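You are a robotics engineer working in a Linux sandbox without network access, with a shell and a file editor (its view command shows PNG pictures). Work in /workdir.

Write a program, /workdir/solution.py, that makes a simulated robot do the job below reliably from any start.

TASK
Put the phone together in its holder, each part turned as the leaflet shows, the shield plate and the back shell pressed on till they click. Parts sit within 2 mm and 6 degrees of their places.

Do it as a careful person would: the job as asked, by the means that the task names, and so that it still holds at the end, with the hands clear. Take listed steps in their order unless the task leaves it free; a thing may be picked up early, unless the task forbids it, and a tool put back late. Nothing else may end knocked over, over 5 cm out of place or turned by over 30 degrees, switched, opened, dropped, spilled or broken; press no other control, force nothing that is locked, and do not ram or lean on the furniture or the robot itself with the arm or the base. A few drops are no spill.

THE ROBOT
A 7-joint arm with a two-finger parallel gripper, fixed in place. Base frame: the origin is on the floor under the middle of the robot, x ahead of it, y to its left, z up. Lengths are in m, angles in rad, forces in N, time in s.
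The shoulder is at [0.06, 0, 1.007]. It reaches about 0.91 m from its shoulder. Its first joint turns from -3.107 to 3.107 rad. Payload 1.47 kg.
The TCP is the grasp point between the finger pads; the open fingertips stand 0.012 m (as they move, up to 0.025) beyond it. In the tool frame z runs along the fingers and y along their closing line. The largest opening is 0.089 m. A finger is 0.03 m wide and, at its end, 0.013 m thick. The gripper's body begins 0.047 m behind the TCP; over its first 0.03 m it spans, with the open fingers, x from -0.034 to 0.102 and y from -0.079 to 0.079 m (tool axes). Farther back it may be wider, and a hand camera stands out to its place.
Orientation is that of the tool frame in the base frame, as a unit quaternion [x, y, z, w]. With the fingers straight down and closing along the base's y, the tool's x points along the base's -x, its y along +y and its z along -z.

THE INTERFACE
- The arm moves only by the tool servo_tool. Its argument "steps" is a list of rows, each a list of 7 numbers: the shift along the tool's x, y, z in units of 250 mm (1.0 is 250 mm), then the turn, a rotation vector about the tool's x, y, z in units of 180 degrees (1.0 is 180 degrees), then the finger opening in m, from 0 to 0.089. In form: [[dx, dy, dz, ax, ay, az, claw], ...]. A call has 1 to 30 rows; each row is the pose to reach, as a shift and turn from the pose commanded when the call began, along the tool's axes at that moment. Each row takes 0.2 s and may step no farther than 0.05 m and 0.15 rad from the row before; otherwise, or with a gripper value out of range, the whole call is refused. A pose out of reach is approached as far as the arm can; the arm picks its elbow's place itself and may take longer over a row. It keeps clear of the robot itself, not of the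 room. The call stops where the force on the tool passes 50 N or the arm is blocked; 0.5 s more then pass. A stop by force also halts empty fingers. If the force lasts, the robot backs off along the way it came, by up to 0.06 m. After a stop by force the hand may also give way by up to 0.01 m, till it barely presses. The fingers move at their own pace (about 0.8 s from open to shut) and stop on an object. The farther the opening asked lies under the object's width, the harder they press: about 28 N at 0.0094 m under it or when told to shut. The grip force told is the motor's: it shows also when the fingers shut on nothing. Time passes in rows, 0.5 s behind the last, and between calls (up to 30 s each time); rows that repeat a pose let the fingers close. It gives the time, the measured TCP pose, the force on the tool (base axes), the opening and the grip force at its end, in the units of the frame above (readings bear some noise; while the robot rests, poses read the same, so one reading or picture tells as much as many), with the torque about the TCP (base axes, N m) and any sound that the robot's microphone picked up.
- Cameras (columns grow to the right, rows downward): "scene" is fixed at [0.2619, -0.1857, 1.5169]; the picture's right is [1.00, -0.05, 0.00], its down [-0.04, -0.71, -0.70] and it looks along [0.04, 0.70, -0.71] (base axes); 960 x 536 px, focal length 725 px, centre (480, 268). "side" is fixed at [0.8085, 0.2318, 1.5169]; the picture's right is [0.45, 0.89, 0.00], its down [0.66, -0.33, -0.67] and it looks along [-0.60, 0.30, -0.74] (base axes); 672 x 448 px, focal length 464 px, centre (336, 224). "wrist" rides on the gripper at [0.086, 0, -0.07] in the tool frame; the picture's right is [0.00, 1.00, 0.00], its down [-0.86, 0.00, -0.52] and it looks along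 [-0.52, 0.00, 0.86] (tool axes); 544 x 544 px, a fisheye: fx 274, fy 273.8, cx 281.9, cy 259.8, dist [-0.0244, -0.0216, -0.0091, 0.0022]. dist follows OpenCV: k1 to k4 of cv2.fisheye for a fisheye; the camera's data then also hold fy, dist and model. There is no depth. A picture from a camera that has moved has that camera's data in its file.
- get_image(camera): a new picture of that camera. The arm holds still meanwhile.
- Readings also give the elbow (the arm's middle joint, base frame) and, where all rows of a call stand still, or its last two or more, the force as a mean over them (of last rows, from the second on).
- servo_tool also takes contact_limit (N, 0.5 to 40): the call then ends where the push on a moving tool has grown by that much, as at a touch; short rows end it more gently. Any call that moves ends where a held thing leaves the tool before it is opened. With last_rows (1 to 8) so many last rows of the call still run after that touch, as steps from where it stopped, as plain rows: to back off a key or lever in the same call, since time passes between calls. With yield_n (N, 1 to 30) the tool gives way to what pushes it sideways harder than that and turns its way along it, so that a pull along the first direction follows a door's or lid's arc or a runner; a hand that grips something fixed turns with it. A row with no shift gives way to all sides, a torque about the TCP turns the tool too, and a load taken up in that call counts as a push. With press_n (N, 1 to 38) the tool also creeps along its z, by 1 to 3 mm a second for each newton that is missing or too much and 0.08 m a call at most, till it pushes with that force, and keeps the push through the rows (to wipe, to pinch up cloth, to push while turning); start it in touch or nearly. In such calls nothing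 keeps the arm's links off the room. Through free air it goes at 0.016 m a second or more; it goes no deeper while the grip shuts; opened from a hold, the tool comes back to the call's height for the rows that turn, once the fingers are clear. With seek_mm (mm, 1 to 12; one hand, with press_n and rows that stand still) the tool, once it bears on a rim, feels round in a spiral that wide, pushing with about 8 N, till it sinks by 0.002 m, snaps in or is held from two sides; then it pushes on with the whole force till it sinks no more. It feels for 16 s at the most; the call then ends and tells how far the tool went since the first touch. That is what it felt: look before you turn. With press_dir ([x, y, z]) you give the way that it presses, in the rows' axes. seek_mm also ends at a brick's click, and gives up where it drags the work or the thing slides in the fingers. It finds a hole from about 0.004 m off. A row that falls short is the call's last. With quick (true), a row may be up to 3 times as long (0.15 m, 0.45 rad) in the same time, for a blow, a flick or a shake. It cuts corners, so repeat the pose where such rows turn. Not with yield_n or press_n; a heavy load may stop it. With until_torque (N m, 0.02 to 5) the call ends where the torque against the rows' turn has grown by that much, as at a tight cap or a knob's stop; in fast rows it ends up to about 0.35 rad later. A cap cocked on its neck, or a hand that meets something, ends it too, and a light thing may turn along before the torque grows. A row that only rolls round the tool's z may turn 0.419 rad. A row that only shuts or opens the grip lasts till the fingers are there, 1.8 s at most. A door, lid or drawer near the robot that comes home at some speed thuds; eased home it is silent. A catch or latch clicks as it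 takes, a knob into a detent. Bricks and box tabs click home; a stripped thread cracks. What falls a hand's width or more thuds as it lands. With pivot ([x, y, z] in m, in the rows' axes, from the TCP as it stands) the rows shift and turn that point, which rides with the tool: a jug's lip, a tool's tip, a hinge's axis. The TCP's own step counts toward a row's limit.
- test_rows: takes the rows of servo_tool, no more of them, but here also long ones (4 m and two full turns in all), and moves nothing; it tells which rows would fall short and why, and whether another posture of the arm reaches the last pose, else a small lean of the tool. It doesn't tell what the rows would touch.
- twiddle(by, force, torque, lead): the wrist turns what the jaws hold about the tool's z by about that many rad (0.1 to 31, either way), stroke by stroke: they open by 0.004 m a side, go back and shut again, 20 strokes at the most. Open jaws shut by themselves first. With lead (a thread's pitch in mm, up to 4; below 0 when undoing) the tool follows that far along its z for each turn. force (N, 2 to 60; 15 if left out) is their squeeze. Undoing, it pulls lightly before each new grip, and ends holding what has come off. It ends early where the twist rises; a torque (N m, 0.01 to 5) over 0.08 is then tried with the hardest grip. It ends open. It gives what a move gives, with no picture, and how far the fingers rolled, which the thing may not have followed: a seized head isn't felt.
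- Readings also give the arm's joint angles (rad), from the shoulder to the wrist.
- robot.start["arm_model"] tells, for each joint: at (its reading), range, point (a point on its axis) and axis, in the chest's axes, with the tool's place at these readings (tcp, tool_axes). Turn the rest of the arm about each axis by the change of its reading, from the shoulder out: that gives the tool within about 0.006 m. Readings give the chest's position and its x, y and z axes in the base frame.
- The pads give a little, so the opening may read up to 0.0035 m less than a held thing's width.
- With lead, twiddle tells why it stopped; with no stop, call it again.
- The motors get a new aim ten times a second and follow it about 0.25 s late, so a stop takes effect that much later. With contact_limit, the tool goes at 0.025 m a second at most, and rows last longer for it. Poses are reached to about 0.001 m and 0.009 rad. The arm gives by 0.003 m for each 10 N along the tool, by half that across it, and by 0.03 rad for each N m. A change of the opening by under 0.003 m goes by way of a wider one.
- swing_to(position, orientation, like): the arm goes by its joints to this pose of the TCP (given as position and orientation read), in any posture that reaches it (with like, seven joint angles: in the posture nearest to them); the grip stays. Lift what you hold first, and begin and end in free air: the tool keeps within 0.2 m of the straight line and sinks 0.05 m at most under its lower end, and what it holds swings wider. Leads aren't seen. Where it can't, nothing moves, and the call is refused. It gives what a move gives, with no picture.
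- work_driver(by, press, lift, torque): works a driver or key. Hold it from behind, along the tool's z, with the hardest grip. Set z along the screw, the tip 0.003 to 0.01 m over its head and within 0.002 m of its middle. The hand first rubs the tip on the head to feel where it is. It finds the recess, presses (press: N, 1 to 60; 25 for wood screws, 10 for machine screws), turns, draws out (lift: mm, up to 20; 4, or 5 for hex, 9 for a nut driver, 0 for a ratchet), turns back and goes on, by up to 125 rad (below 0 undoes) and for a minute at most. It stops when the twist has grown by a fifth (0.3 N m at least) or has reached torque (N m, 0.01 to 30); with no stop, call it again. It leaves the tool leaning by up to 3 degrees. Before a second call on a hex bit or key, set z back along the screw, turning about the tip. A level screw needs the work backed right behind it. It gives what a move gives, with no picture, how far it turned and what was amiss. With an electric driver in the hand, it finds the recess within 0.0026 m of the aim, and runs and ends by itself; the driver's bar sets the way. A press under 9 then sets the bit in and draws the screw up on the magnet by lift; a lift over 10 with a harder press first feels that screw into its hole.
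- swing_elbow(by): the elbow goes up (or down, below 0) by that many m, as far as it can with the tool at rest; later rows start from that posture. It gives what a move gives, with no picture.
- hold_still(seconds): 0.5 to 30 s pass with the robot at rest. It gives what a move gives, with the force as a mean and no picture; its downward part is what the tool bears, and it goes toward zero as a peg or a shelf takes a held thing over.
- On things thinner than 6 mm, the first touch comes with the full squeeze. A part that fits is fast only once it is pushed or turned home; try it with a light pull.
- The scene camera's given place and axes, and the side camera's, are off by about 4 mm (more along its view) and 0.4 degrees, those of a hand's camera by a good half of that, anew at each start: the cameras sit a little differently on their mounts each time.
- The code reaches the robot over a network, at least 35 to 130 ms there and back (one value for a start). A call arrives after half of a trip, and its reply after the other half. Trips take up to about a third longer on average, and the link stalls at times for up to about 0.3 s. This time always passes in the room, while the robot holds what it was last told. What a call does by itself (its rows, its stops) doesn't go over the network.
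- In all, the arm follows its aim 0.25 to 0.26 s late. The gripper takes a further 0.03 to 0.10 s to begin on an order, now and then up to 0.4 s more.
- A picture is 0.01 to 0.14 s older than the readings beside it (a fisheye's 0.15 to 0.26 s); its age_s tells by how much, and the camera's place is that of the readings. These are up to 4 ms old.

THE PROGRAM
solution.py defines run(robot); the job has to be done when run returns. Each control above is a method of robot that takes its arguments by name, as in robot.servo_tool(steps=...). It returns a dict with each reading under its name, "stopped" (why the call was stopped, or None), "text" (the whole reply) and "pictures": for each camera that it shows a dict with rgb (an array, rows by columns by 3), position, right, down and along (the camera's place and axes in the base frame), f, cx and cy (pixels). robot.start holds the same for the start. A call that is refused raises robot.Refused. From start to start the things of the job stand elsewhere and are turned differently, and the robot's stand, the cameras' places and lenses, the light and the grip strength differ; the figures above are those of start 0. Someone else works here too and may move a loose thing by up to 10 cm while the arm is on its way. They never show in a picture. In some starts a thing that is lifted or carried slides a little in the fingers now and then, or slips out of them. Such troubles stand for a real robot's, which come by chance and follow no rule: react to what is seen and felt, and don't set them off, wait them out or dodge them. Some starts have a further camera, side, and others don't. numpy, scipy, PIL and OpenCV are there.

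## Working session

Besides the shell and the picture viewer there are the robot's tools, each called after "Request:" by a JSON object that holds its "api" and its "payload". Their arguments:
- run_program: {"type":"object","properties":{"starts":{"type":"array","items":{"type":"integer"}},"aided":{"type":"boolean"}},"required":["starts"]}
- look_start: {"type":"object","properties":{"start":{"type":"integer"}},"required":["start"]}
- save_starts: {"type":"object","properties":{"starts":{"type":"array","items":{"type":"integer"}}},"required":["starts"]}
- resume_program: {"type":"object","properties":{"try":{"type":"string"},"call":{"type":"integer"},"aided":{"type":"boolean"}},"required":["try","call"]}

Start 0 reads:
clock: 0.0
position: [-0.0365, 0.3915, 1.0968]
orientation: [0.0, 1.0, 0.0, 0.0]
contact_force: [-0.3, 1.1, -0.1]
ft_torque: [0.03, -0.02, -0.04]
grip_width: 0.0888
grasp_force: 0.0
joint angles: [1.798, -0.25, 0.012, 1.93, 0.003, 1.461, -1.333]
elbow: [0.0621, -0.0208, 1.3036]
chest position: [-0.0002, -0.0001, 1.0069]
chest axes: [[1.0, 0.0004, 0.0], [-0.0004, 1.0, 0.0], [0.0, 0.0, 1.0]]
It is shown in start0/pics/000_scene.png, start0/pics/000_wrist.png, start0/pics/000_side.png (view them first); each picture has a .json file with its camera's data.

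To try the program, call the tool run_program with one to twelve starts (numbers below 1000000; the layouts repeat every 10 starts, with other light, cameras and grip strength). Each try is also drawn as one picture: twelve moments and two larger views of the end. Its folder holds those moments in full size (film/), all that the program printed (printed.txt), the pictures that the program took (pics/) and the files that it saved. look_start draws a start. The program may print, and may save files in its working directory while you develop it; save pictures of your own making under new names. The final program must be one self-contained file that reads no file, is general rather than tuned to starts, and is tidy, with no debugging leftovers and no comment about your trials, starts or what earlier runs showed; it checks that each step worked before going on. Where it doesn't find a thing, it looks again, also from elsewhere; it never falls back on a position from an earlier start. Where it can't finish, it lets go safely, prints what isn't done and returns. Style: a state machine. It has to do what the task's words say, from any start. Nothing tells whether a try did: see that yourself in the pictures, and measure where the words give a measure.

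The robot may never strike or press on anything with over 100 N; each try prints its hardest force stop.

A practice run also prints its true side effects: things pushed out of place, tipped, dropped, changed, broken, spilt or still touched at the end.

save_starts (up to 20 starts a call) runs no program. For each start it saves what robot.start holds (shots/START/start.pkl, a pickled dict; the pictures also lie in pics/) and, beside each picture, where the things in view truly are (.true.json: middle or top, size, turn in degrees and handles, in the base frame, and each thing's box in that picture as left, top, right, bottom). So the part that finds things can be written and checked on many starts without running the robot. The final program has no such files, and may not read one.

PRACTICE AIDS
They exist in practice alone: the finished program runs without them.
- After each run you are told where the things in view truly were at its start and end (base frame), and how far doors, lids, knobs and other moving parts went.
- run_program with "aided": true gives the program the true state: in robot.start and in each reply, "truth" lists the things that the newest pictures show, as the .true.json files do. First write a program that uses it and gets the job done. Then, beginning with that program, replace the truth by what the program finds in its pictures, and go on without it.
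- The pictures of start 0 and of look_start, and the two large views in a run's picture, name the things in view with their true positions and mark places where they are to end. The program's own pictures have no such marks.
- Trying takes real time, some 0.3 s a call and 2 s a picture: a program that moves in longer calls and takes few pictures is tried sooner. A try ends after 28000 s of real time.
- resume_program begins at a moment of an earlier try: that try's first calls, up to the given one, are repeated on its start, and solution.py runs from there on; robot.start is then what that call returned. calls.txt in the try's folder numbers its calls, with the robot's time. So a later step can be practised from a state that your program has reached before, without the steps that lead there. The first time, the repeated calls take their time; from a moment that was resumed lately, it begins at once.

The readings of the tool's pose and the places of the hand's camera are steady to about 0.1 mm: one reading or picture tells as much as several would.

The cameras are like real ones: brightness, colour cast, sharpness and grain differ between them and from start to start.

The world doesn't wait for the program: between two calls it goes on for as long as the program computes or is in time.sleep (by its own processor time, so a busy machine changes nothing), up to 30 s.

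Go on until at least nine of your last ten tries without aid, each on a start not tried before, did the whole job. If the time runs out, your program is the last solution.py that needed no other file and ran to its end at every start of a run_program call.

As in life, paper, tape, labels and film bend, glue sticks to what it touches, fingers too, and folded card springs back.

```bash
cd /workdir; ls -laR . | head -50; for f in start0/pics/*.json; do echo $f; cat $f; echo; done; nproc; free -g; python3 -V
```

```text
.:
total 16
drwxr-xr-x  4 agent agent 4096 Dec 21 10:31 .
drwxr-xr-x 22 root  root  4096 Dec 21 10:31 ..
drwxr-xr-x  2 agent agent 4096 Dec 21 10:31 pics
drwxr-xr-x  3 agent agent 4096 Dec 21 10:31 start0

./pics:
total 8
drwxr-xr-x 2 agent agent 4096 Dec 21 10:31 .
drwxr-xr-x 4 agent agent 4096 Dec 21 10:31 ..

./start0:
total 12
drwxr-xr-x 3 agent agent 4096 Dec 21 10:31 .
drwxr-xr-x 4 agent agent 4096 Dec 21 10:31 ..
drwxr-xr-x 2 agent agent 4096 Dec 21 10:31 pics

./start0/pics:
total 1392
drwxr-xr-x 2 agent agent   4096 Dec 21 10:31 .
drwxr-xr-x 3 agent agent   4096 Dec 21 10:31 ..
-rw-r--r-- 1 agent agent    198 Jan  1  1970 000_scene.json
-rw-r--r-- 1 agent agent 663805 Jan  1  1970 000_scene.png
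-rw-r--r-- 1 agent agent    197 Jan  1  1970 000_side.json
-rw-r--r-- 1 agent agent 375194 Jan  1  1970 000_side.png
-rw-r--r-- 1 agent agent    275 Jan  1  1970 000_wrist.json
-rw-r--r-- 1 agent agent 357716 Jan  1  1970 000_wrist.png
start0/pics/000_scene.json
{"position": [0.2619, -0.1857, 1.5169], "right": [0.9987, -0.0514, 0.0], "down": [-0.0367, -0.7129, -0.7003], "along": [0.036, 0.6994, -0.7139], "f": 724.7, "cx": 480.0, "cy": 268.0, "age_s": 0.023}
start0/pics/000_side.json
{"position": [0.8085, 0.2318, 1.5169], "right": [0.4484, 0.8938, 0.0], "down": [0.6642, -0.3332, -0.6692], "along": [-0.5982, 0.3001, -0.7431], "f": 464.2, "cx": 336.0, "cy": 224.0, "age_s": 0.043}
start0/pics/000_wrist.json
{"position": [-0.1223, 0.3914, 1.1665], "right": [0.0006, 1.0, -0.0017], "down": [0.8552, 0.0003, 0.5183], "along": [0.5183, -0.0017, -0.8552], "f": 274.0, "cx": 281.9, "cy": 259.8, "fy": 273.8, "dist": [-0.0244, -0.0216, -0.0091, 0.0022], "model": "fisheye", "age_s": 0.163}
2
               total        used        free      shared  buff/cache   available
Mem:               3           0           3           0           0           3
Swap:              0           0           0
Python 3.13.15
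```

View /workdir/start0/pics/000_scene.png

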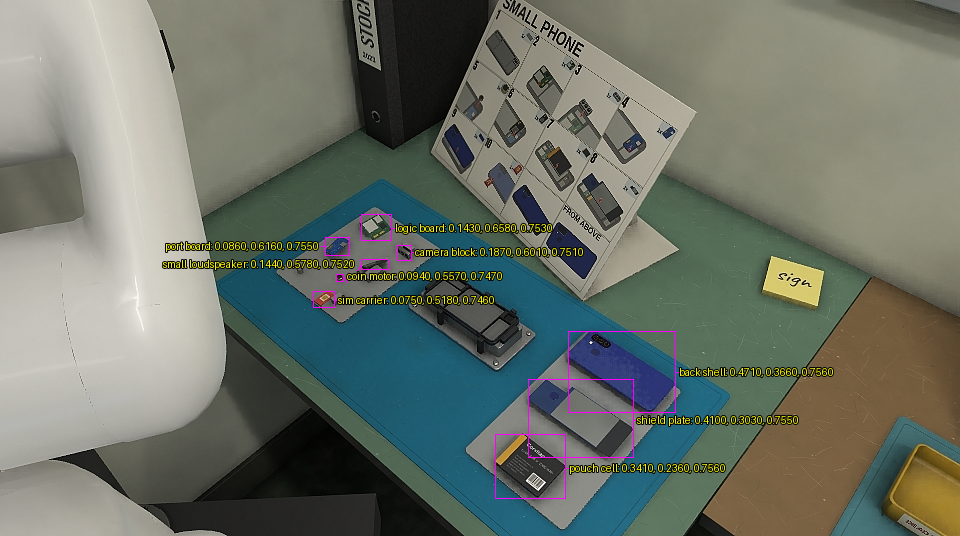

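View /workdir/start0/pics/000_wrist.png

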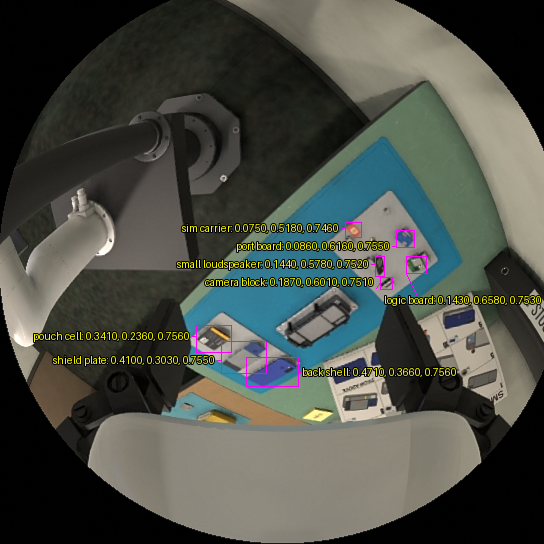

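View /workdir/start0/pics/000_side.png

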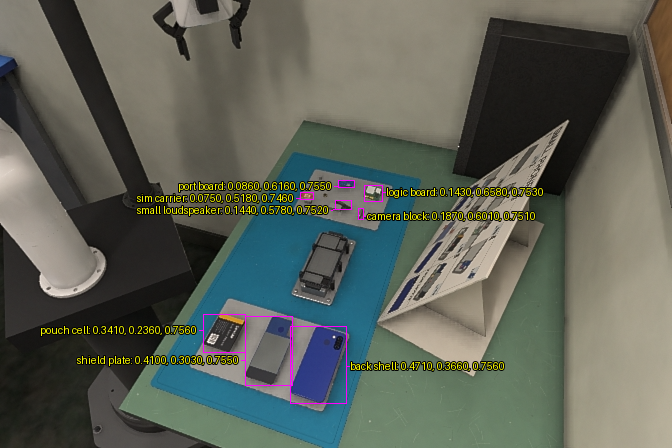

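Request:
{"api": "save_starts", "payload": {"starts": [0,1,2,3,4,5,6,7,8,9,10,11,12,13,14,15,16,17,18,19]}}

```text
shots/0: start.pkl, pics/000_scene.true.json, pics/000_wrist.true.json, pics/000_side.true.json
shots/1: start.pkl, pics/000_scene.true.json, pics/000_wrist.true.json, pics/000_side.true.json
shots/2: start.pkl, pics/000_scene.true.json, pics/000_wrist.true.json, pics/000_side.true.json
shots/3: start.pkl, pics/000_scene.true.json, pics/000_wrist.true.json, pics/000_side.true.json
shots/4: start.pkl, pics/000_scene.true.json, pics/000_wrist.true.json, pics/000_side.true.json
shots/5: start.pkl, pics/000_scene.true.json, pics/000_wrist.true.json, pics/000_side.true.json
shots/6: start.pkl, pics/000_scene.true.json, pics/000_wrist.true.json, pics/000_side.true.json
shots/7: start.pkl, pics/000_scene.true.json, pics/000_wrist.true.json, pics/000_side.true.json
shots/8: start.pkl, pics/000_scene.true.json, pics/000_wrist.true.json, pics/000_side.true.json
shots/9: start.pkl, pics/000_scene.true.json, pics/000_wrist.true.json, pics/000_side.true.json
shots/10: start.pkl, pics/000_scene.true.json, pics/000_wrist.true.json, pics/000_side.true.json
shots/11: start.pkl, pics/000_scene.true.json, pics/000_wrist.true.json, pics/000_side.true.json
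shots/12: start.pkl, pics/000_scene.true.json, pics/000_wrist.true.json, pics/000_side.true.json
shots/13: start.pkl, pics/000_scene.true.json, pics/000_wrist.true.json, pics/000_side.true.json
shots/14: start.pkl, pics/000_scene.true.json, pics/000_wrist.true.json, pics/000_side.true.json
shots/15: start.pkl, pics/000_scene.true.json, pics/000_wrist.true.json, pics/000_side.true.json
shots/16: start.pkl, pics/000_scene.true.json, pics/000_wrist.true.json, pics/000_side.true.json
shots/17: start.pkl, pics/000_scene.true.json, pics/000_wrist.true.json, pics/000_side.true.json
shots/18: start.pkl, pics/000_scene.true.json, pics/000_wrist.true.json, pics/000_side.true.json
shots/19: start.pkl, pics/000_scene.true.json, pics/000_wrist.true.json, pics/000_side.true.json
```

```bash
cd /workdir; ls -la shots/0 shots/0/pics; cat shots/0/pics/000_scene.true.json; echo; python3 -c "
import pickle
d=pickle.load(open('shots/0/start.pkl','rb'))
for k,v in d.items():
    if k=='pictures':
        for c,p in v.items(): print(c,{a:(b if a!='rgb' else b.shape) for a,b in p.items()})
    else: print(k,repr(v))
"; pip list 2>/dev/null
```

```text
shots/0:
total 3272
drwxr-xr-x  3 agent agent    4096 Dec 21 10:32 .
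drwxr-xr-x 22 agent agent    4096 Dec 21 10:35 ..
drwxr-xr-x  2 agent agent    4096 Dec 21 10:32 pics
-rw-r--r--  1 agent agent 3337859 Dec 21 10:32 start.pkl

shots/0/pics:
total 1428
drwxr-xr-x 2 agent agent   4096 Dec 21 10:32 .
drwxr-xr-x 3 agent agent   4096 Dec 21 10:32 ..
-rw-r--r-- 1 agent agent    198 Jan  1  1970 000_scene.json
-rw-r--r-- 1 agent agent 673878 Jan  1  1970 000_scene.png
-rw-r--r-- 1 agent agent   1585 Jan  1  1970 000_scene.true.json
-rw-r--r-- 1 agent agent    197 Jan  1  1970 000_side.json
-rw-r--r-- 1 agent agent 381388 Jan  1  1970 000_side.png
-rw-r--r-- 1 agent agent   1556 Jan  1  1970 000_side.true.json
-rw-r--r-- 1 agent agent    275 Jan  1  1970 000_wrist.json
-rw-r--r-- 1 agent agent 364831 Jan  1  1970 000_wrist.png
-rw-r--r-- 1 agent agent   1556 Jan  1  1970 000_wrist.true.json
{"time_s": 0.0, "things": [{"name": "logic board", "centre": [0.143, 0.658, 0.753], "size": [0.034, 0.038, 0.003], "yaw": -49.0, "tilt": 25, "foot_top_z": [0.745, 0.762], "box": [361, 214, 391, 240]}, {"name": "camera block", "centre": [0.187, 0.601, 0.751], "size": [0.026, 0.012, 0.006], "yaw": -46.0, "tilt": 90, "foot_top_z": [0.745, 0.757], "box": [397, 245, 411, 260]}, {"name": "port board", "centre": [0.086, 0.616, 0.755], "size": [0.02, 0.038, 0.002], "yaw": -34.0, "tilt": 0, "foot_top_z": [0.754, 0.756], "box": [325, 237, 349, 255]}, {"name": "coin motor", "centre": [0.094, 0.557, 0.747], "size": [0.01, 0.01, 0.004], "yaw": -21.0, "tilt": 0, "foot_top_z": [0.745, 0.749], "box": [336, 274, 343, 281]}, {"name": "small loudspeaker", "centre": [0.144, 0.578, 0.752], "size": [0.02, 0.038, 0.003], "yaw": -66.0, "tilt": 36, "foot_top_z": [0.745, 0.759], "box": [361, 259, 388, 269]}, {"name": "pouch cell", "centre": [0.341, 0.236, 0.756], "size": [0.065, 0.052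, 0.004], "yaw": -45.0, "tilt": 0, "foot_top_z": [0.754, 0.758], "box": [495, 434, 565, 498]}, {"name": "sim carrier", "centre": [0.075, 0.518, 0.746], "size": [0.017, 0.027, 0.003], "yaw": -43.0, "tilt": 2, "foot_top_z": [0.744, 0.748], "box": [313, 291, 334, 307]}, {"name": "shield plate", "centre": [0.41, 0.303, 0.755], "size": [0.124, 0.052, 0.001], "yaw": -44.0, "tilt": 0, "foot_top_z": [0.754, 0.755], "box": [528, 379, 633, 457]}, {"name": "back shell", "centre": [0.471, 0.366, 0.756], "size": [0.132, 0.06, 0.004], "yaw": -45.0, "tilt": 0, "foot_top_z": [0.754, 0.758], "box": [568, 331, 675, 412]}]}
stopped None
text 'clock: 0.0\nposition: [-0.0365, 0.3915, 1.0968]\norientation: [0.0, 1.0, 0.0, 0.0]\ncontact_force: [-0.3, 1.1, -0.1]\nft_torque: [0.03, -0.02, -0.04]\ngrip_width: 0.0888\ngrasp_force: 0.0\njoint angles: [1.798, -0.25, 0.012, 1.93, 0.003, 1.461, -1.333]\nelbow: [0.0621, -0.0208, 1.3036]\nchest position: [-0.0002, -0.0001, 1.0069]\nchest axes: [[1.0, 0.0004, 0.0], [-0.0004, 1.0, 0.0], [0.0, 0.0, 1.0]]'
clock 0.0
position [-0.0365, 0.3915, 1.0968]
orientation [0.0, 1.0, 0.0, 0.0]
contact_force [-0.3, 1.1, -0.1]
ft_torque [0.03, -0.02, -0.04]
grip_width 0.0888
grasp_force 0.0
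joint angles [1.798, -0.25, 0.012, 1.93, 0.003, 1.461, -1.333]
elbow [0.0621, -0.0208, 1.3036]
chest position [-0.0002, -0.0001, 1.0069]
chest axes [[1.0, 0.0004, 0.0], [-0.0004, 1.0, 0.0], [0.0, 0.0, 1.0]]
scene {'position': array([ 0.2619, -0.1857,  1.5169]), 'right': array([ 0.9987, -0.0514,  0.    ]), 'down': array([-0.0367, -0.7129, -0.7003]), 'along': array([ 0.036 ,  0.6994, -0.7139]), 'f': 724.7, 'cx': 480.0, 'cy': 268.0, 'age_s': 0.023, 'rgb': (536, 960, 3)}
wrist {'position': array([-0.1223,  0.3914,  1.1665]), 'right': array([ 6.0e-04,  1.0e+00, -1.7e-03]), 'down': array([8.552e-01, 3.000e-04, 5.183e-01]), 'along': array([ 0.5183, -0.0017, -0.8552]), 'f': 274.0, 'cx': 281.9, 'cy': 259.8, 'fy': 273.8, 'dist': array([-0.0244, -0.0216, -0.0091,  0.0022]), 'model': 'fisheye', 'age_s': 0.163, 'rgb': (544, 544, 3)}
side {'position': array([0.8085, 0.2318, 1.5169]), 'right': array([0.4484, 0.8938, 0.    ]), 'down': array([ 0.6642, -0.3332, -0.6692]), 'along': array([-0.5982,  0.3001, -0.7431]), 'f': 464.2, 'cx': 336.0, 'cy': 224.0, 'age_s': 0.043, 'rgb': (448, 672, 3)}
arm_model {'at': [1.79682, -0.25028, 0.01309, 1.93086, 0.00314, 1.46119, -1.33291], 'range': [[-3.05433, 3.05433], [-2.02458, 2.05949], [-3.05433, 3.05433], [-0.05236, 3.15905], [-3.05433, 3.05433], [-1.65806, 3.10669], [-3.05433, 3.05433]], 'point': [[0.06, 0.0, 0.0], [0.06, 0.0, 0.0], [0.0763, -0.0707, 0.2839], [0.0642, -0.0213, 0.2969], [-0.0184, 0.3177, 0.3364], [-0.0184, 0.3177, 0.3364], [-0.0364, 0.3915, 0.2394]], 'axis': [[0.0, 0.0, 1.0], [-0.9745, -0.2242, 0.0], [0.0555, -0.2414, 0.9688], [-0.9716, -0.2365, -0.0032], [-0.2347, 0.9659, -0.1095], [-0.9717, -0.2361, -0.0001], [0.0001, -0.0001, -1.0]], 'slides': [False, False, False, False, False, False, False], 'tcp': [-0.0364, 0.3915, 0.0896], 'tool_axes':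 [[-1.0, -0.0004, -0.0001], [-0.0004, 1.0, -0.0001], [0.0001, -0.0001, -1.0]]}
```

```bash
cd /workdir; python3 -c "
import numpy, scipy, cv2, PIL; print(numpy.__version__, scipy.__version__, cv2.__version__, PIL.__version__)
import pkgutil; print([m.name for m in pkgutil.iter_modules() if 'site-packages' in str(m.module_finder)])
"; which gcc g++ cc
python3 -c "
import json,pickle
for s in range(20):
    d=pickle.load(open(f'shots/{s}/start.pkl','rb'))
    print('START',s,d['position'],d['orientation'],d['chest position'],d['joint angles'],list(d['pictures']), d['pictures']['scene']['position'], d['pictures']['scene']['f'], d['pictures']['wrist']['f'])
    if s<11:
      for t in json.load(open(f'shots/{s}/pics/000_scene.true.json'))['things']:
        print('   ',t['name'].ljust(18),t['centre'],t['size'],t['yaw'],t['tilt'],t['foot_top_z'],{k:v for k,v in t.items() if k not in ('name','centre','size','yaw','tilt','foot_top_z','box')})
"
```

```text
2.3.5 1.16.1 4.12.0 12.3.0
['OpenGL', 'PIL', 'absl', 'etils', 'fsspec', 'glfw', 'importlib_resources', 'mujoco', 'numpy', 'scipy', 'typing_extensions', 'zipp']
START 0 [-0.0365, 0.3915, 1.0968] [0.0, 1.0, 0.0, 0.0] [-0.0002, -0.0001, 1.0069] [1.798, -0.25, 0.012, 1.93, 0.003, 1.461, -1.333] ['scene', 'wrist', 'side'] [ 0.2619 -0.1857  1.5169] 724.7 274.0
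    logic board        [0.143, 0.658, 0.753] [0.034, 0.038, 0.003] -49.0 25 [0.745, 0.762] {}
    camera block       [0.187, 0.601, 0.751] [0.026, 0.012, 0.006] -46.0 90 [0.745, 0.757] {}
    port board         [0.086, 0.616, 0.755] [0.02, 0.038, 0.002] -34.0 0 [0.754, 0.756] {}
    coin motor         [0.094, 0.557, 0.747] [0.01, 0.01, 0.004] -21.0 0 [0.745, 0.749] {}
    small loudspeaker  [0.144, 0.578, 0.752] [0.02, 0.038, 0.003] -66.0 36 [0.745, 0.759] {}
    pouch cell         [0.341, 0.236, 0.756] [0.065, 0.052, 0.004] -45.0 0 [0.754, 0.758] {}
    sim carrier        [0.075, 0.518, 0.746] [0.017, 0.027, 0.003] -43.0 2 [0.744, 0.748] {}
    shield plate       [0.41, 0.303, 0.755] [0.124, 0.052, 0.001] -44.0 0 [0.754, 0.755] {}
    back shell         [0.471, 0.366, 0.756] [0.132, 0.06, 0.004] -45.0 0 [0.754, 0.758] {}
START 1 [0.3872, 0.3218, 1.0165] [-0.001, 1.0, 0.0, 0.0] [-0.0, 0.0001, 1.0069] [0.759, -0.063, 0.016, 1.969, 0.002, 1.236, -2.367] ['scene', 'wrist', 'side'] [-0.263   0.4111  1.5914] 696.8 274.0
    logic board        [0.132, 0.666, 0.755] [0.034, 0.038, 0.003] -43.0 0 [0.754, 0.757] {}
    camera block       [0.123, 0.597, 0.748] [0.026, 0.012, 0.006] -43.0 0 [0.745, 0.751] {}
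    port board         [0.082, 0.62, 0.755] [0.02, 0.038, 0.002] -45.0 0 [0.754, 0.756] {}
    coin motor         [0.083, 0.562, 0.747] [0.01, 0.01, 0.004] -69.0 0 [0.745, 0.749] {}
    small loudspeaker  [0.143, 0.56, 0.755] [0.02, 0.038, 0.003] -45.0 0 [0.754, 0.757] {}
    pouch cell         [0.337, 0.235, 0.756] [0.065, 0.052, 0.004] -44.0 0 [0.754, 0.758] {}
    sim carrier        [0.106, 0.509, 0.751] [0.017, 0.027, 0.003] -37.0 39 [0.744, 0.758] {}
    shield plate       [0.411, 0.298, 0.755] [0.124, 0.052, 0.001] -56.0 0 [0.754, 0.755] {}
    back shell         [0.471, 0.366, 0.756] [0.132, 0.06, 0.004] -45.0 0 [0.754, 0.758] {}
    empty phone frame  [0.283, 0.467, 0.772] [0.132, 0.06, 0.009] -45.0 0 [0.768, 0.777] {}
    leaflet            [0.457, 0.656, 0.873] [0.42, 0.193, 0.265] -47.0 0 [0.74, 1.005] {}
START 2 [0.0585, 0.4784, 1.0421] [0.0, 1.0, 0.0, 0.0] [-0.0, 0.0002, 1.0071] [1.569, -0.003, 0.005, 1.829, 0.0, 1.316, -1.569] ['scene', 'wrist', 'side'] [ 0.194  -0.3094  1.3845] 736.3 274.0
    logic board        [0.134, 0.672, 0.755] [0.034, 0.038, 0.003] -45.0 0 [0.754, 0.757] {}
    camera block       [0.131, 0.603, 0.748] [0.026, 0.012, 0.006] -73.0 0 [0.745, 0.751] {}
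    port board         [0.082, 0.62, 0.755] [0.02, 0.038, 0.002] -45.0 0 [0.754, 0.756] {}
    coin motor         [0.094, 0.578, 0.747] [0.01, 0.01, 0.004] -44.0 0 [0.745, 0.749] {}
    small loudspeaker  [0.143, 0.56, 0.755] [0.02, 0.038, 0.003] -45.0 0 [0.754, 0.757] {}
    pouch cell         [0.346, 0.234, 0.756] [0.065, 0.052, 0.004] -48.0 0 [0.754, 0.758] {}
    sim carrier        [0.057, 0.545, 0.746] [0.017, 0.027, 0.003] -47.0 2 [0.744, 0.748] {}
    shield plate       [0.403, 0.307, 0.755] [0.124, 0.052, 0.001] -53.0 0 [0.754, 0.755] {}
    back shell         [0.473, 0.359, 0.756] [0.132, 0.06, 0.004] -45.0 0 [0.754, 0.758] {}
    empty phone frame  [0.283, 0.467, 0.772] [0.132, 0.06, 0.009] -45.0 0 [0.768, 0.777] {}
START 3 [-0.1537, 0.3311, 1.0239] [0.0, 1.0, 0.0, 0.0] [-0.0, 0.0001, 1.0069] [2.14, -0.284, 0.005, 2.169, 0.002, 1.257, -0.998] ['scene', 'wrist', 'side'] [ 0.3441 -0.2605  1.4876] 736.3 274.0
    logic board        [0.142, 0.649, 0.752] [0.034, 0.038, 0.003] -64.0 21 [0.745, 0.759] {}
    camera block       [0.185, 0.601, 0.748] [0.026, 0.012, 0.006] -49.0 0 [0.745, 0.751] {}
    port board         [0.082, 0.62, 0.755] [0.02, 0.038, 0.002] -45.0 0 [0.754, 0.756] {}
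    coin motor         [0.057, 0.576, 0.747] [0.01, 0.01, 0.004] -46.0 0 [0.745, 0.749] {}
    small loudspeaker  [0.123, 0.558, 0.751] [0.02, 0.038, 0.003] -7.0 34 [0.745, 0.758] {}
    pouch cell         [0.343, 0.23, 0.756] [0.065, 0.052, 0.004] -50.0 0 [0.754, 0.758] {}
    sim carrier        [0.095, 0.512, 0.755] [0.017, 0.027, 0.003] -45.0 0 [0.753, 0.756] {}
    shield plate       [0.405, 0.299, 0.755] [0.124, 0.052, 0.001] -45.0 0 [0.754, 0.755] {}
    back shell         [0.471, 0.366, 0.756] [0.132, 0.06, 0.004] -45.0 0 [0.754, 0.758] {}
START 4 [0.4041, 0.2543, 1.0575] [-0.001, 1.0, 0.0, 0.0] [-0.0, -0.0, 1.007] [0.698, -0.176, -0.058, 1.97, -0.01, 1.347, -2.498] ['scene', 'wrist', 'side'] [ 0.2531 -0.2579  1.4064] 699.4 274.0
    logic board        [0.134, 0.672, 0.755] [0.034, 0.038, 0.003] -45.0 0 [0.754, 0.757] {}
    camera block       [0.166, 0.636, 0.748] [0.026, 0.012, 0.006] -56.0 0 [0.745, 0.751] {}
    port board         [0.082, 0.62, 0.755] [0.02, 0.038, 0.002] -45.0 0 [0.754, 0.756] {}
    coin motor         [0.188, 0.607, 0.75] [0.01, 0.01, 0.004] -41.0 69 [0.744, 0.757] {}
    small loudspeaker  [0.142, 0.58, 0.751] [0.02, 0.038, 0.003] -47.0 30 [0.745, 0.757] {}
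    pouch cell         [0.342, 0.229, 0.756] [0.065, 0.052, 0.004] -51.0 0 [0.754, 0.758] {}
    sim carrier        [0.081, 0.566, 0.746] [0.017, 0.027, 0.003] -49.0 2 [0.744, 0.748] {}
    shield plate       [0.405, 0.313, 0.755] [0.124, 0.052, 0.001] -47.0 0 [0.754, 0.755] {}
    back shell         [0.471, 0.366, 0.756] [0.132, 0.06, 0.004] -45.0 0 [0.754, 0.758] {}
    empty phone frame  [0.283, 0.467, 0.772] [0.132, 0.06, 0.009] -45.0 0 [0.768, 0.777] {}
START 5 [0.0132, 0.5235, 1.1094] [0.0, 1.0, 0.0, 0.0] [-0.0001, -0.0, 1.0069] [1.653, 0.185, 0.007, 1.405, -0.002, 1.552, -1.482] ['scene', 'wrist', 'side'] [ 0.5044 -0.1322  1.4612] 622.4 274.0
    logic board        [0.144, 0.661, 0.754] [0.034, 0.038, 0.003] -44.0 28 [0.745, 0.763] {}
    camera block       [0.175, 0.59, 0.748] [0.026, 0.012, 0.006] -39.0 0 [0.745, 0.751] {}
    port board         [0.081, 0.618, 0.755] [0.02, 0.038, 0.002] -40.0 0 [0.754, 0.756] {}
    small loudspeaker  [0.133, 0.57, 0.751] [0.02, 0.038, 0.003] -45.0 31 [0.745, 0.757] {}
    pouch cell         [0.341, 0.236, 0.756] [0.065, 0.052, 0.004] -45.0 0 [0.754, 0.758] {}
    sim carrier        [0.095, 0.512, 0.755] [0.017, 0.027, 0.003] -45.0 0 [0.753, 0.756] {}
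    shield plate       [0.402, 0.294, 0.755] [0.124, 0.052, 0.001] -42.0 0 [0.754, 0.755] {}
    back shell         [0.469, 0.37, 0.756] [0.132, 0.06, 0.004] -46.0 0 [0.754, 0.758] {}
    empty phone frame  [0.283, 0.467, 0.772] [0.132, 0.06, 0.009] -45.0 0 [0.768, 0.777] {}
START 6 [0.2372, 0.3159, 1.0683] [0.0, 1.0, 0.0, 0.0] [-0.0, -0.0001, 1.007] [1.047, -0.396, 0.009, 2.138, 0.003, 1.398, -2.086] ['scene', 'wrist', 'side'] [ 0.2605 -0.5093  1.6482] 736.3 274.0
    logic board        [0.134, 0.672, 0.755] [0.034, 0.038, 0.003] -45.0 0 [0.754, 0.757] {}
    camera block       [0.125, 0.603, 0.748] [0.026, 0.012, 0.006] -36.0 0 [0.745, 0.751] {}
    port board         [0.082, 0.62, 0.755] [0.02, 0.038, 0.002] -45.0 0 [0.754, 0.756] {}
    coin motor         [0.035, 0.573, 0.756] [0.01, 0.01, 0.004] -45.0 0 [0.754, 0.758] {}
    small loudspeaker  [0.179, 0.622, 0.751] [0.02, 0.038, 0.003] -41.0 28 [0.745, 0.757] {}
    pouch cell         [0.34, 0.242, 0.756] [0.065, 0.052, 0.004] -42.0 0 [0.754, 0.758] {}
    sim carrier        [0.08, 0.564, 0.746] [0.017, 0.027, 0.003] -52.0 2 [0.744, 0.748] {}
    shield plate       [0.416, 0.297, 0.755] [0.124, 0.052, 0.001] -43.0 0 [0.754, 0.755] {}
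    back shell         [0.471, 0.366, 0.756] [0.132, 0.06, 0.004] -45.0 0 [0.754, 0.758] {}
    empty phone frame  [0.283, 0.467, 0.772] [0.132, 0.06, 0.009] -45.0 0 [0.768, 0.777] {}
START 7 [0.2097, 0.4718, 1.0702] [0.0, 1.0, 0.0, 0.0] [-0.0, -0.0002, 1.0072] [1.248, 0.054, 0.016, 1.681, -0.002, 1.407, -1.878] ['scene', 'wrist', 'side'] [ 0.2556 -0.1946  1.4777] 736.3 274.0
    logic board        [0.125, 0.664, 0.755] [0.034, 0.038, 0.003] -39.0 0 [0.754, 0.757] {}
    camera block       [0.161, 0.627, 0.748] [0.026, 0.012, 0.006] -42.0 0 [0.745, 0.751] {}
    port board         [0.082, 0.62, 0.755] [0.02, 0.038, 0.002] -45.0 0 [0.754, 0.756] {}
    coin motor         [0.046, 0.575, 0.747] [0.01, 0.01, 0.004] -52.0 0 [0.745, 0.749] {}
    small loudspeaker  [0.144, 0.56, 0.755] [0.02, 0.038, 0.003] -41.0 0 [0.754, 0.757] {}
    pouch cell         [0.341, 0.236, 0.756] [0.065, 0.052, 0.004] -45.0 0 [0.754, 0.758] {}
    sim carrier        [0.078, 0.553, 0.746] [0.017, 0.027, 0.003] -63.0 2 [0.744, 0.748] {}
    shield plate       [0.401, 0.299, 0.755] [0.124, 0.052, 0.001] -38.0 0 [0.754, 0.755] {}
    back shell         [0.471, 0.366, 0.756] [0.132, 0.06, 0.004] -45.0 0 [0.754, 0.758] {}
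    empty phone frame  [0.283, 0.467, 0.772] [0.132, 0.06, 0.009] -45.0 0 [0.768, 0.777] {}
    leaflet            [0.417, 0.695, 0.873] [0.42, 0.193, 0.265] -52.0 0 [0.74, 1.005] {}
START 8 [-0.0334, 0.3727, 1.0423] [0.0, 1.0, 0.0, 0.0] [0.0001, 0.0, 1.0069] [1.815, -0.321, 0.002, 2.15, 0.0, 1.312, -1.326] ['scene', 'wrist', 'side'] [ 0.4469 -0.0566  1.547 ] 620.1 274.0
    logic board        [0.125, 0.668, 0.755] [0.034, 0.038, 0.003] -50.0 0 [0.754, 0.757] {}
    camera block       [0.148, 0.621, 0.748] [0.026, 0.012, 0.006] -67.0 0 [0.745, 0.751] {}
    port board         [0.084, 0.619, 0.755] [0.02, 0.038, 0.002] -45.0 0 [0.754, 0.756] {}
    small loudspeaker  [0.145, 0.554, 0.755] [0.02, 0.038, 0.003] -50.0 0 [0.754, 0.757] {}
    pouch cell         [0.346, 0.233, 0.756] [0.065, 0.052, 0.004] -50.0 0 [0.754, 0.758] {}
    sim carrier        [0.085, 0.529, 0.746] [0.017, 0.027, 0.003] -27.0 2 [0.744, 0.748] {}
    shield plate       [0.414, 0.304, 0.755] [0.124, 0.052, 0.001] -46.0 0 [0.754, 0.755] {}
    back shell         [0.464, 0.372, 0.756] [0.132, 0.06, 0.004] -43.0 0 [0.754, 0.758] {}
    empty phone frame  [0.283, 0.467, 0.772] [0.132, 0.06, 0.009] -45.0 0 [0.768, 0.777] {}
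START 9 [0.0833, 0.3585, 1.0142] [0.0, 1.0, 0.0, 0.0] [-0.0, 0.0002, 1.0069] [1.504, -0.401, 0.002, 2.299, 0.0, 1.244, -1.637] ['scene', 'wrist', 'side'] [ 0.3997 -0.163   1.4972] 673.0 274.0
    logic board        [0.145, 0.645, 0.751] [0.034, 0.038, 0.003] -44.0 16 [0.745, 0.757] {}
    camera block       [0.207, 0.617, 0.748] [0.026, 0.012, 0.006] -47.0 0 [0.745, 0.751] {}
    port board         [0.078, 0.616, 0.755] [0.02, 0.038, 0.002] -46.0 0 [0.754, 0.756] {}
    coin motor         [0.109, 0.584, 0.747] [0.01, 0.01, 0.004] -41.0 0 [0.745, 0.749] {}
    small loudspeaker  [0.143, 0.561, 0.755] [0.02, 0.038, 0.003] -34.0 0 [0.754, 0.757] {}
    pouch cell         [0.347, 0.235, 0.756] [0.065, 0.052, 0.004] -40.0 0 [0.754, 0.758] {}
    sim carrier        [0.073, 0.554, 0.746] [0.017, 0.027, 0.003] -24.0 2 [0.744, 0.748] {}
    shield plate       [0.407, 0.306, 0.755] [0.124, 0.052, 0.001] -47.0 0 [0.754, 0.755] {}
    back shell         [0.471, 0.366, 0.756] [0.132, 0.06, 0.004] -45.0 0 [0.754, 0.758] {}
    empty phone frame  [0.283, 0.467, 0.772] [0.132, 0.06, 0.009] -45.0 0 [0.768, 0.777] {}
START 10 [-0.1169, 0.3434, 1.0211] [0.0, 1.0, 0.0, 0.0] [0.0, -0.0, 1.007] [2.023, -0.309, 0.021, 2.201, 0.007, 1.25, -1.101] ['scene', 'wrist', 'side'] [ 0.2702 -0.0864  1.6161] 689.4 274.0
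    logic board        [0.143, 0.658, 0.753] [0.034, 0.038, 0.003] -49.0 25 [0.745, 0.762] {}
    camera block       [0.187, 0.601, 0.751] [0.026, 0.012, 0.006] -46.0 90 [0.745, 0.757] {}
    port board         [0.086, 0.616, 0.755] [0.02, 0.038, 0.002] -34.0 0 [0.754, 0.756] {}
    coin motor         [0.094, 0.557, 0.747] [0.01, 0.01, 0.004] -21.0 0 [0.745, 0.749] {}
    small loudspeaker  [0.144, 0.578, 0.752] [0.02, 0.038, 0.003] -66.0 36 [0.745, 0.759] {}
    pouch cell         [0.341, 0.236, 0.756] [0.065, 0.052, 0.004] -45.0 0 [0.754, 0.758] {}
    sim carrier        [0.075, 0.518, 0.746] [0.017, 0.027, 0.003] -43.0 2 [0.744, 0.748] {}
    shield plate       [0.41, 0.303, 0.755] [0.124, 0.052, 0.001] -44.0 0 [0.754, 0.755] {}
    back shell         [0.471, 0.366, 0.756] [0.132, 0.06, 0.004] -45.0 0 [0.754, 0.758] {}
START 11 [0.2884, 0.4454, 1.0745] [0.0, 1.0, 0.0, 0.0] [0.0001, -0.0, 1.0069] [1.089, 0.075, 0.009, 1.644, 0.0, 1.422, -2.046] ['scene', 'wrist', 'side'] [ 0.4413 -0.2338  1.4033] 691.7 274.0
START 12 [0.2411, 0.4632, 1.0831] [0.0, 1.0, 0.0, 0.0] [0.0002, -0.0, 1.007] [1.138, 0.066, 0.063, 1.63, -0.003, 1.445, -1.941] ['scene', 'wrist', 'side'] [ 0.4712 -0.2897  1.3411] 731.7 274.0
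START 13 [0.3357, 0.3634, 1.0117] [0.0, 1.0, 0.0, 0.0] [0.0003, -0.0, 1.0071] [0.911, -0.07, 0.009, 1.991, 0.0, 1.22, -2.222] ['scene', 'wrist', 'side'] [0.7969 0.406  1.5618] 559.9 274.0
START 14 [0.1258, 0.3416, 1.0524] [0.0, 1.0, 0.0, 0.0] [-0.0, -0.0, 1.007] [1.384, -0.447, -0.003, 2.225, -0.002, 1.363, -1.761] ['scene', 'wrist', 'side'] [ 0.509  -0.1742  1.4309] 653.5 274.0
START 15 [-0.0672, 0.3954, 1.0719] [0.0, 1.0, 0.0, 0.0] [0.0001, -0.0, 1.0069] [1.874, -0.216, 0.007, 1.969, 0.002, 1.389, -1.26] ['scene', 'wrist', 'side'] [ 0.5792 -0.1387  1.4083] 649.8 274.0
START 16 [-0.1595, 0.3578, 1.1088] [0.0, 1.0, 0.0, 0.0] [-0.0003, 0.0001, 1.0071] [2.443, -0.199, -0.281, 1.838, -0.056, 1.496, -0.97] ['scene', 'wrist', 'side'] [ 0.4712 -0.2856  1.3964] 727.0 274.0
START 17 [0.4034, 0.3378, 1.0621] [0.0, 1.0, 0.0, 0.0] [0.0001, 0.0, 1.007] [0.77, 0.007, 0.007, 1.761, 0.0, 1.375, -2.365] ['scene', 'wrist', 'side'] [ 0.3071 -0.2461  1.4076] 708.4 274.0
START 18 [-0.1143, 0.4748, 1.0503] [0.0, 1.0, 0.0, 0.0] [0.0001, 0.0001, 1.0069] [1.918, 0.089, 0.005, 1.695, 0.0, 1.358, -1.22] ['scene', 'wrist', 'side'] [ 0.4863 -0.0196  1.5644] 613.5 274.0
START 19 [0.0102, 0.3693, 1.0375] [0.0, 1.0, 0.0, 0.0] [0.0002, -0.0002, 1.0073] [1.672, -0.361, 0.028, 2.197, 0.01, 1.304, -1.447] ['scene', 'wrist', 'side'] [ 0.2615 -0.0925  1.5839] 709.0 274.0which: no gcc in (/usr/local/sbin:/usr/local/bin:/usr/sbin:/usr/bin:/sbin:/bin)
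which: no g++ in (/usr/local/sbin:/usr/local/bin:/usr/sbin:/usr/bin:/sbin:/bin)
which: no cc in (/usr/local/sbin:/usr/local/bin:/usr/sbin:/usr/bin:/sbin:/bin)
```

```bash
cd /workdir; mkdir -p v; python3 -c "
from PIL import Image
for k in range(3):
    M=Image.new('RGB',(1920,1072))
    for i in range(4):
        s=k*4+i
        M.paste(Image.open(f'shots/{s}/pics/000_scene.png'),((i%2)*960,(i//2)*536))
    M.save(f'v/m{k}.png')
"
```

```text
(no output)
```

View /workdir/v/m0.png

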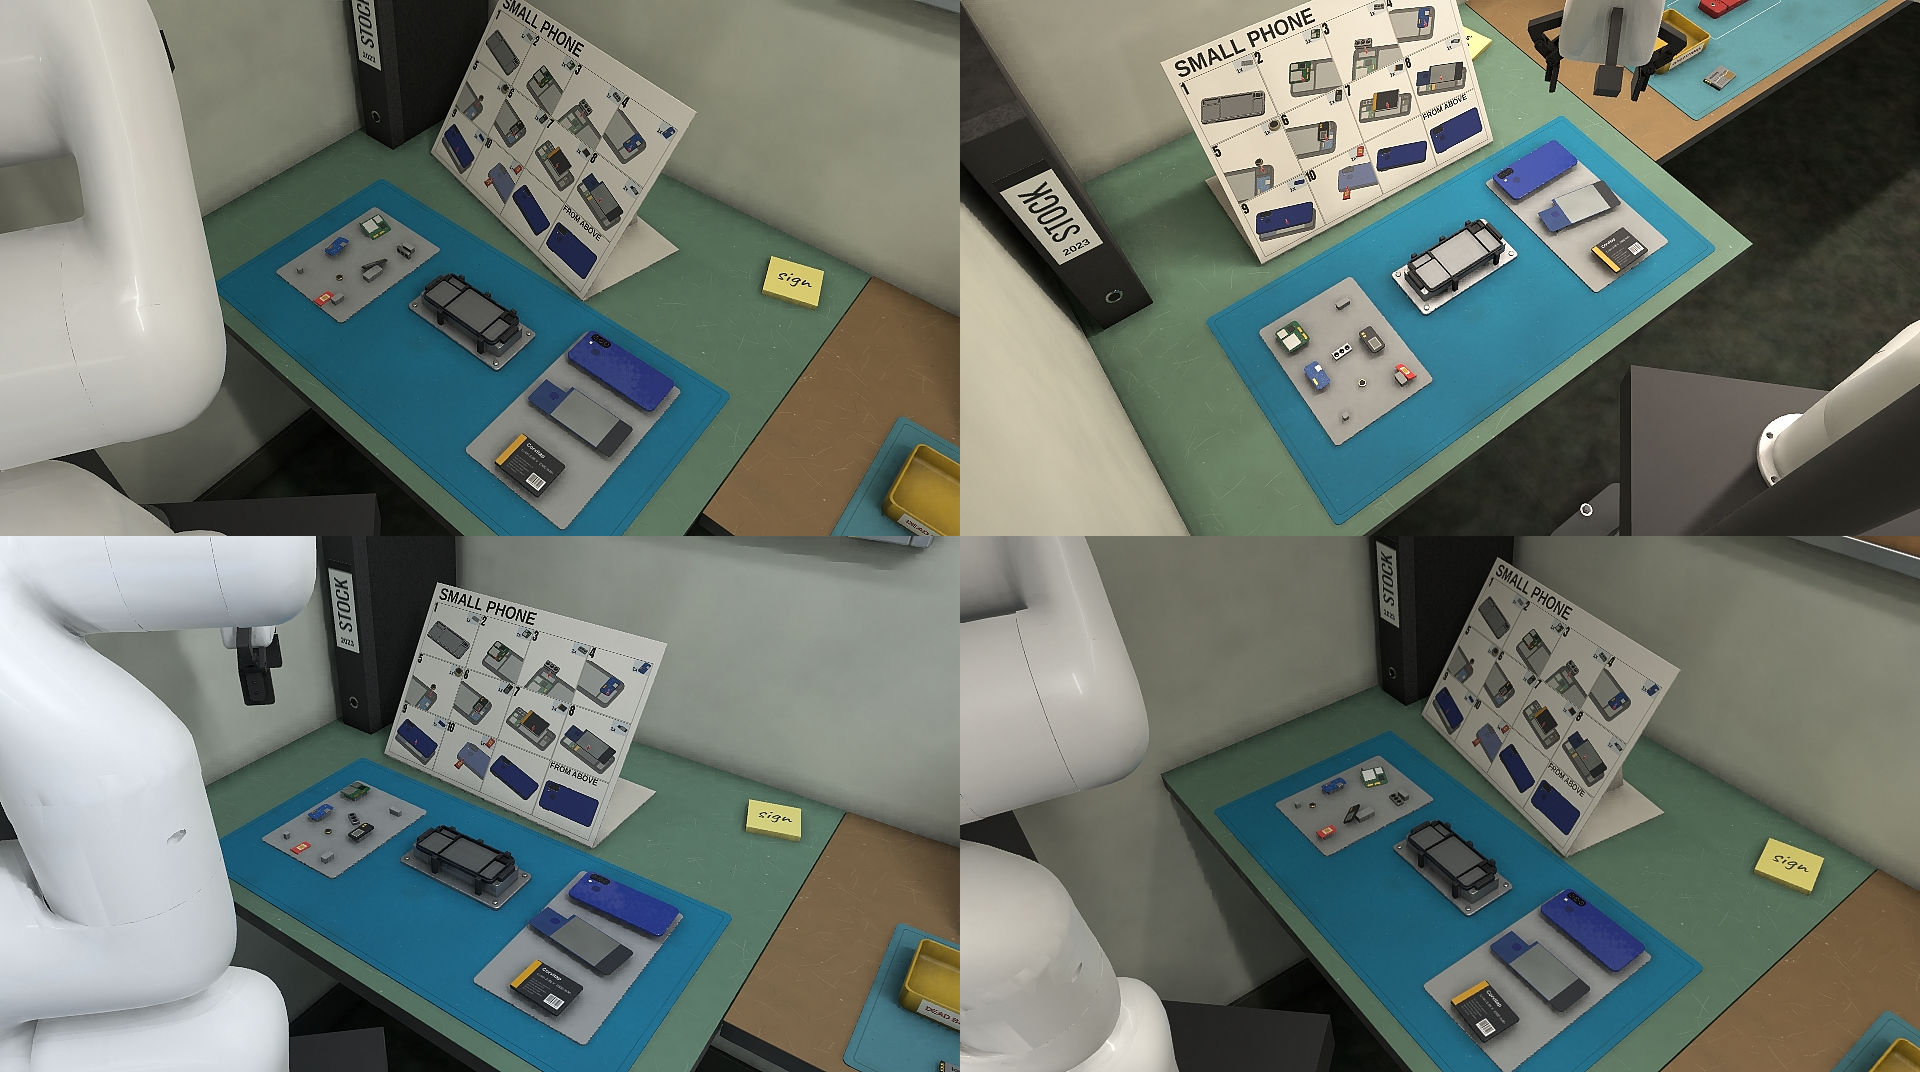

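View /workdir/v/m1.png

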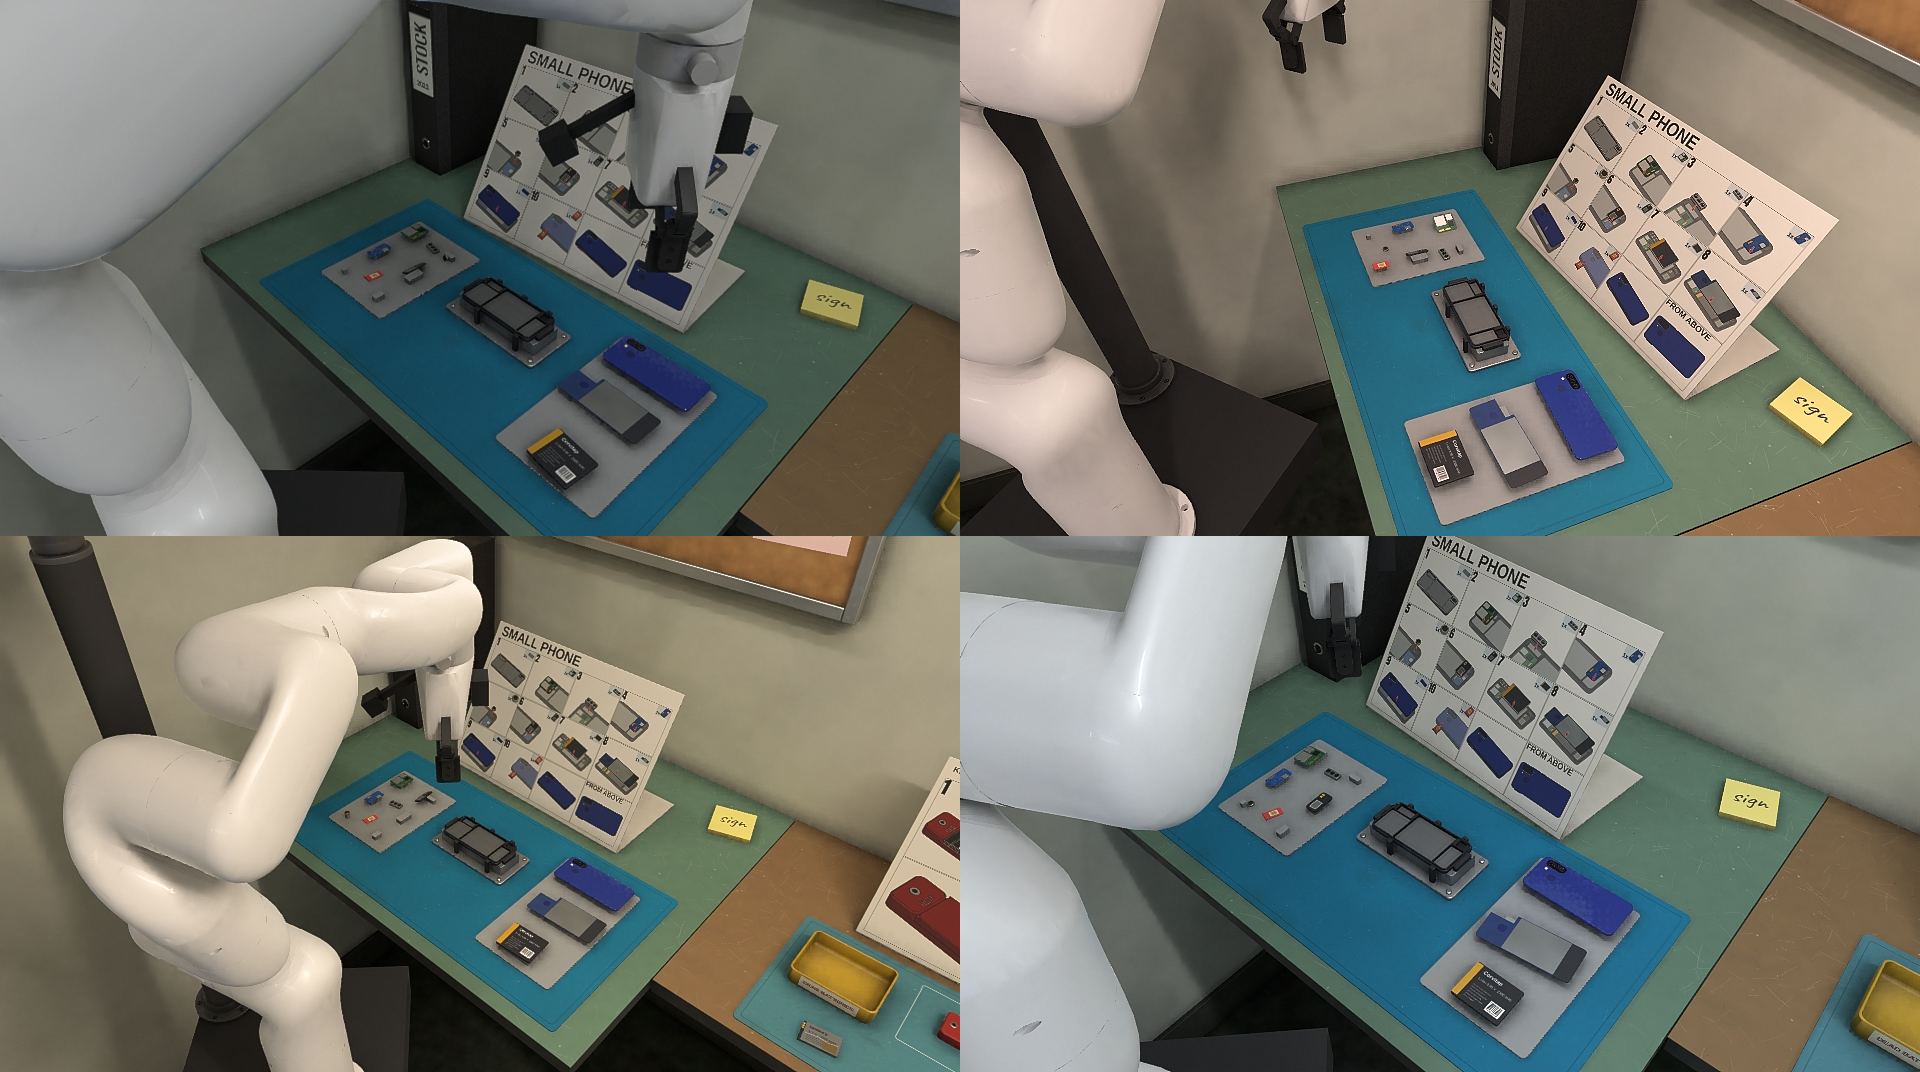

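```bash
cd /workdir; mkdir -p dev; cat > dev/base.py <<'EOF'
import numpy as np, cv2, pickle, os, time
from scipy.spatial.transform import Rotation as Rot
O=np.array([0.283,0.467,0.0]); U=np.array([1,-1,0])/2**.5; V=np.array([1,1,0])/2**.5; Z=np.array([0,0,1.])
def W(u,v,z): return O+u*U+v*V+z*Z
def down(phi):
    c,s=np.cos(np.radians(phi)),np.sin(np.radians(phi))
    x=np.array([c,s,0]); z=np.array([0,0,-1.]); return np.stack([x,np.cross(z,x),z],1)
CAM=np.array([0.086,0,-0.07])
class Arm:
    def __init__(s,robot):
        s.r=robot; s.last=robot.start; s.sync(); s.claw=s.last['grip_width']; s.claw=min(s.claw,0.089); s.n=0
    def sync(s):
        s.p=np.array(s.last['position']); s.R=Rot.from_quat(s.last['orientation']).as_matrix()
    def go(s,p=None,R=None,claw=None,step=0.04,astep=0.14,hold=0,**kw):
        p=s.p if p is None else np.array(p); R=s.R if R is None else R
        if claw is not None: s.claw=claw
        rv=Rot.from_matrix(s.R.T@R).as_rotvec()
        n=max(1,int(np.ceil(max(np.linalg.norm(p-s.p)/step,np.linalg.norm(rv)/astep))))
        P=[(s.p+(p-s.p)*k/n, s.R@Rot.from_rotvec(rv*k/n).as_matrix()) for k in range(1,n+1)]+[(p,R)]*hold
        while P:
            c=P[:20] if len(P)>30 or np.linalg.norm(rv)>2.8 else P; P=P[len(c):]
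            rows=[[*(s.R.T@(a-s.p)/0.25),*(Rot.from_matrix(s.R.T@b).as_rotvec()/np.pi),s.claw] for a,b in c]
            s.last=s.r.servo_tool(steps=[[float(x) for x in r] for r in rows],**kw)
            if s.last['stopped']:
                print('STOP',s.last['stopped']); s.sync(); break
            s.p,s.R=c[-1]
        return s.last
    def pic(s,name=None,cam='wrist'):
        r=s.r.get_image(camera=cam)
        name=name or f'p{s.n:03d}'; s.n+=1
        pickle.dump(r,open(name+'.pkl','wb'))
        return r
EOF
cat > dev/ex1.py <<'EOF'
def run(robot):
    print(os.getcwd(), os.listdir('.'))
    a=Arm(robot)
    print(robot.start.get('truth'))
    r=a.go(W(0,-0.03,1.0),down(135)); print(r['text']); print(r.keys(), list(r['pictures']))
    r=a.pic('top0'); print(r['text'],r.keys())
    for i,(u,v,z,phi) in enumerate([(0.086,0,0.82,135),(0.04,0,0.81,135),(0.13,0,0.81,135),(0.0,0,0.81,135),(0,0.0,0.82,180),(0,0.086,0.82,225),(0,0.02,0.81,225),(0,-0.02,0.81,135),(0,-0.086,0.82,45),(0,-0.02,0.81,45),(-0.04,0,0.81,-45),(0,0,0.86,45),(-0.2,-0.1,0.86,45),(-0.2,-0.05,0.80,45),(-0.2,-0.15,0.80,45),(-0.2,-0.03,0.82,135),(-0.14,-0.03,0.80,135),(0,0,0.9,135),(0.29,-0.03,0.86,135),(0.27,0.06,0.80,135),(0.27,-0.03,0.80,135),(0.27,-0.12,0.80,135)]):
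        r=a.go(W(u,v,z),down(phi),hold=1); print(i,r['position'],a.p.round(4),r['orientation'],r['joint angles'],r['clock'])
        a.pic(f'h{i:02d}')
    a.go(W(0,-0.03,0.95),down(135)); a.go(W(0,-0.03,0.95),down(45))
    # leaflet
    for i,(u,v,z,t) in enumerate([(0,0.02,0.92,75),(-0.1,0.08,0.88,75),(0,0.08,0.88,75),(0.1,0.08,0.88,75),(0.1,0.06,0.82,70),(0,0.06,0.82,70),(-0.1,0.06,0.82,70)]):
        R=down(45)@Rot.from_rotvec([0,np.radians(t),0]).as_matrix()
        r=a.go(W(u,v,z+0.0),R,hold=1); print(i,r['position'],a.p.round(4),r['orientation'],r['joint angles'],r['clock'])
        a.pic(f'l{i:02d}')
        if i==0: break
EOF
cat dev/base.py dev/ex1.py > solution.py
```

```text
(no output)
```

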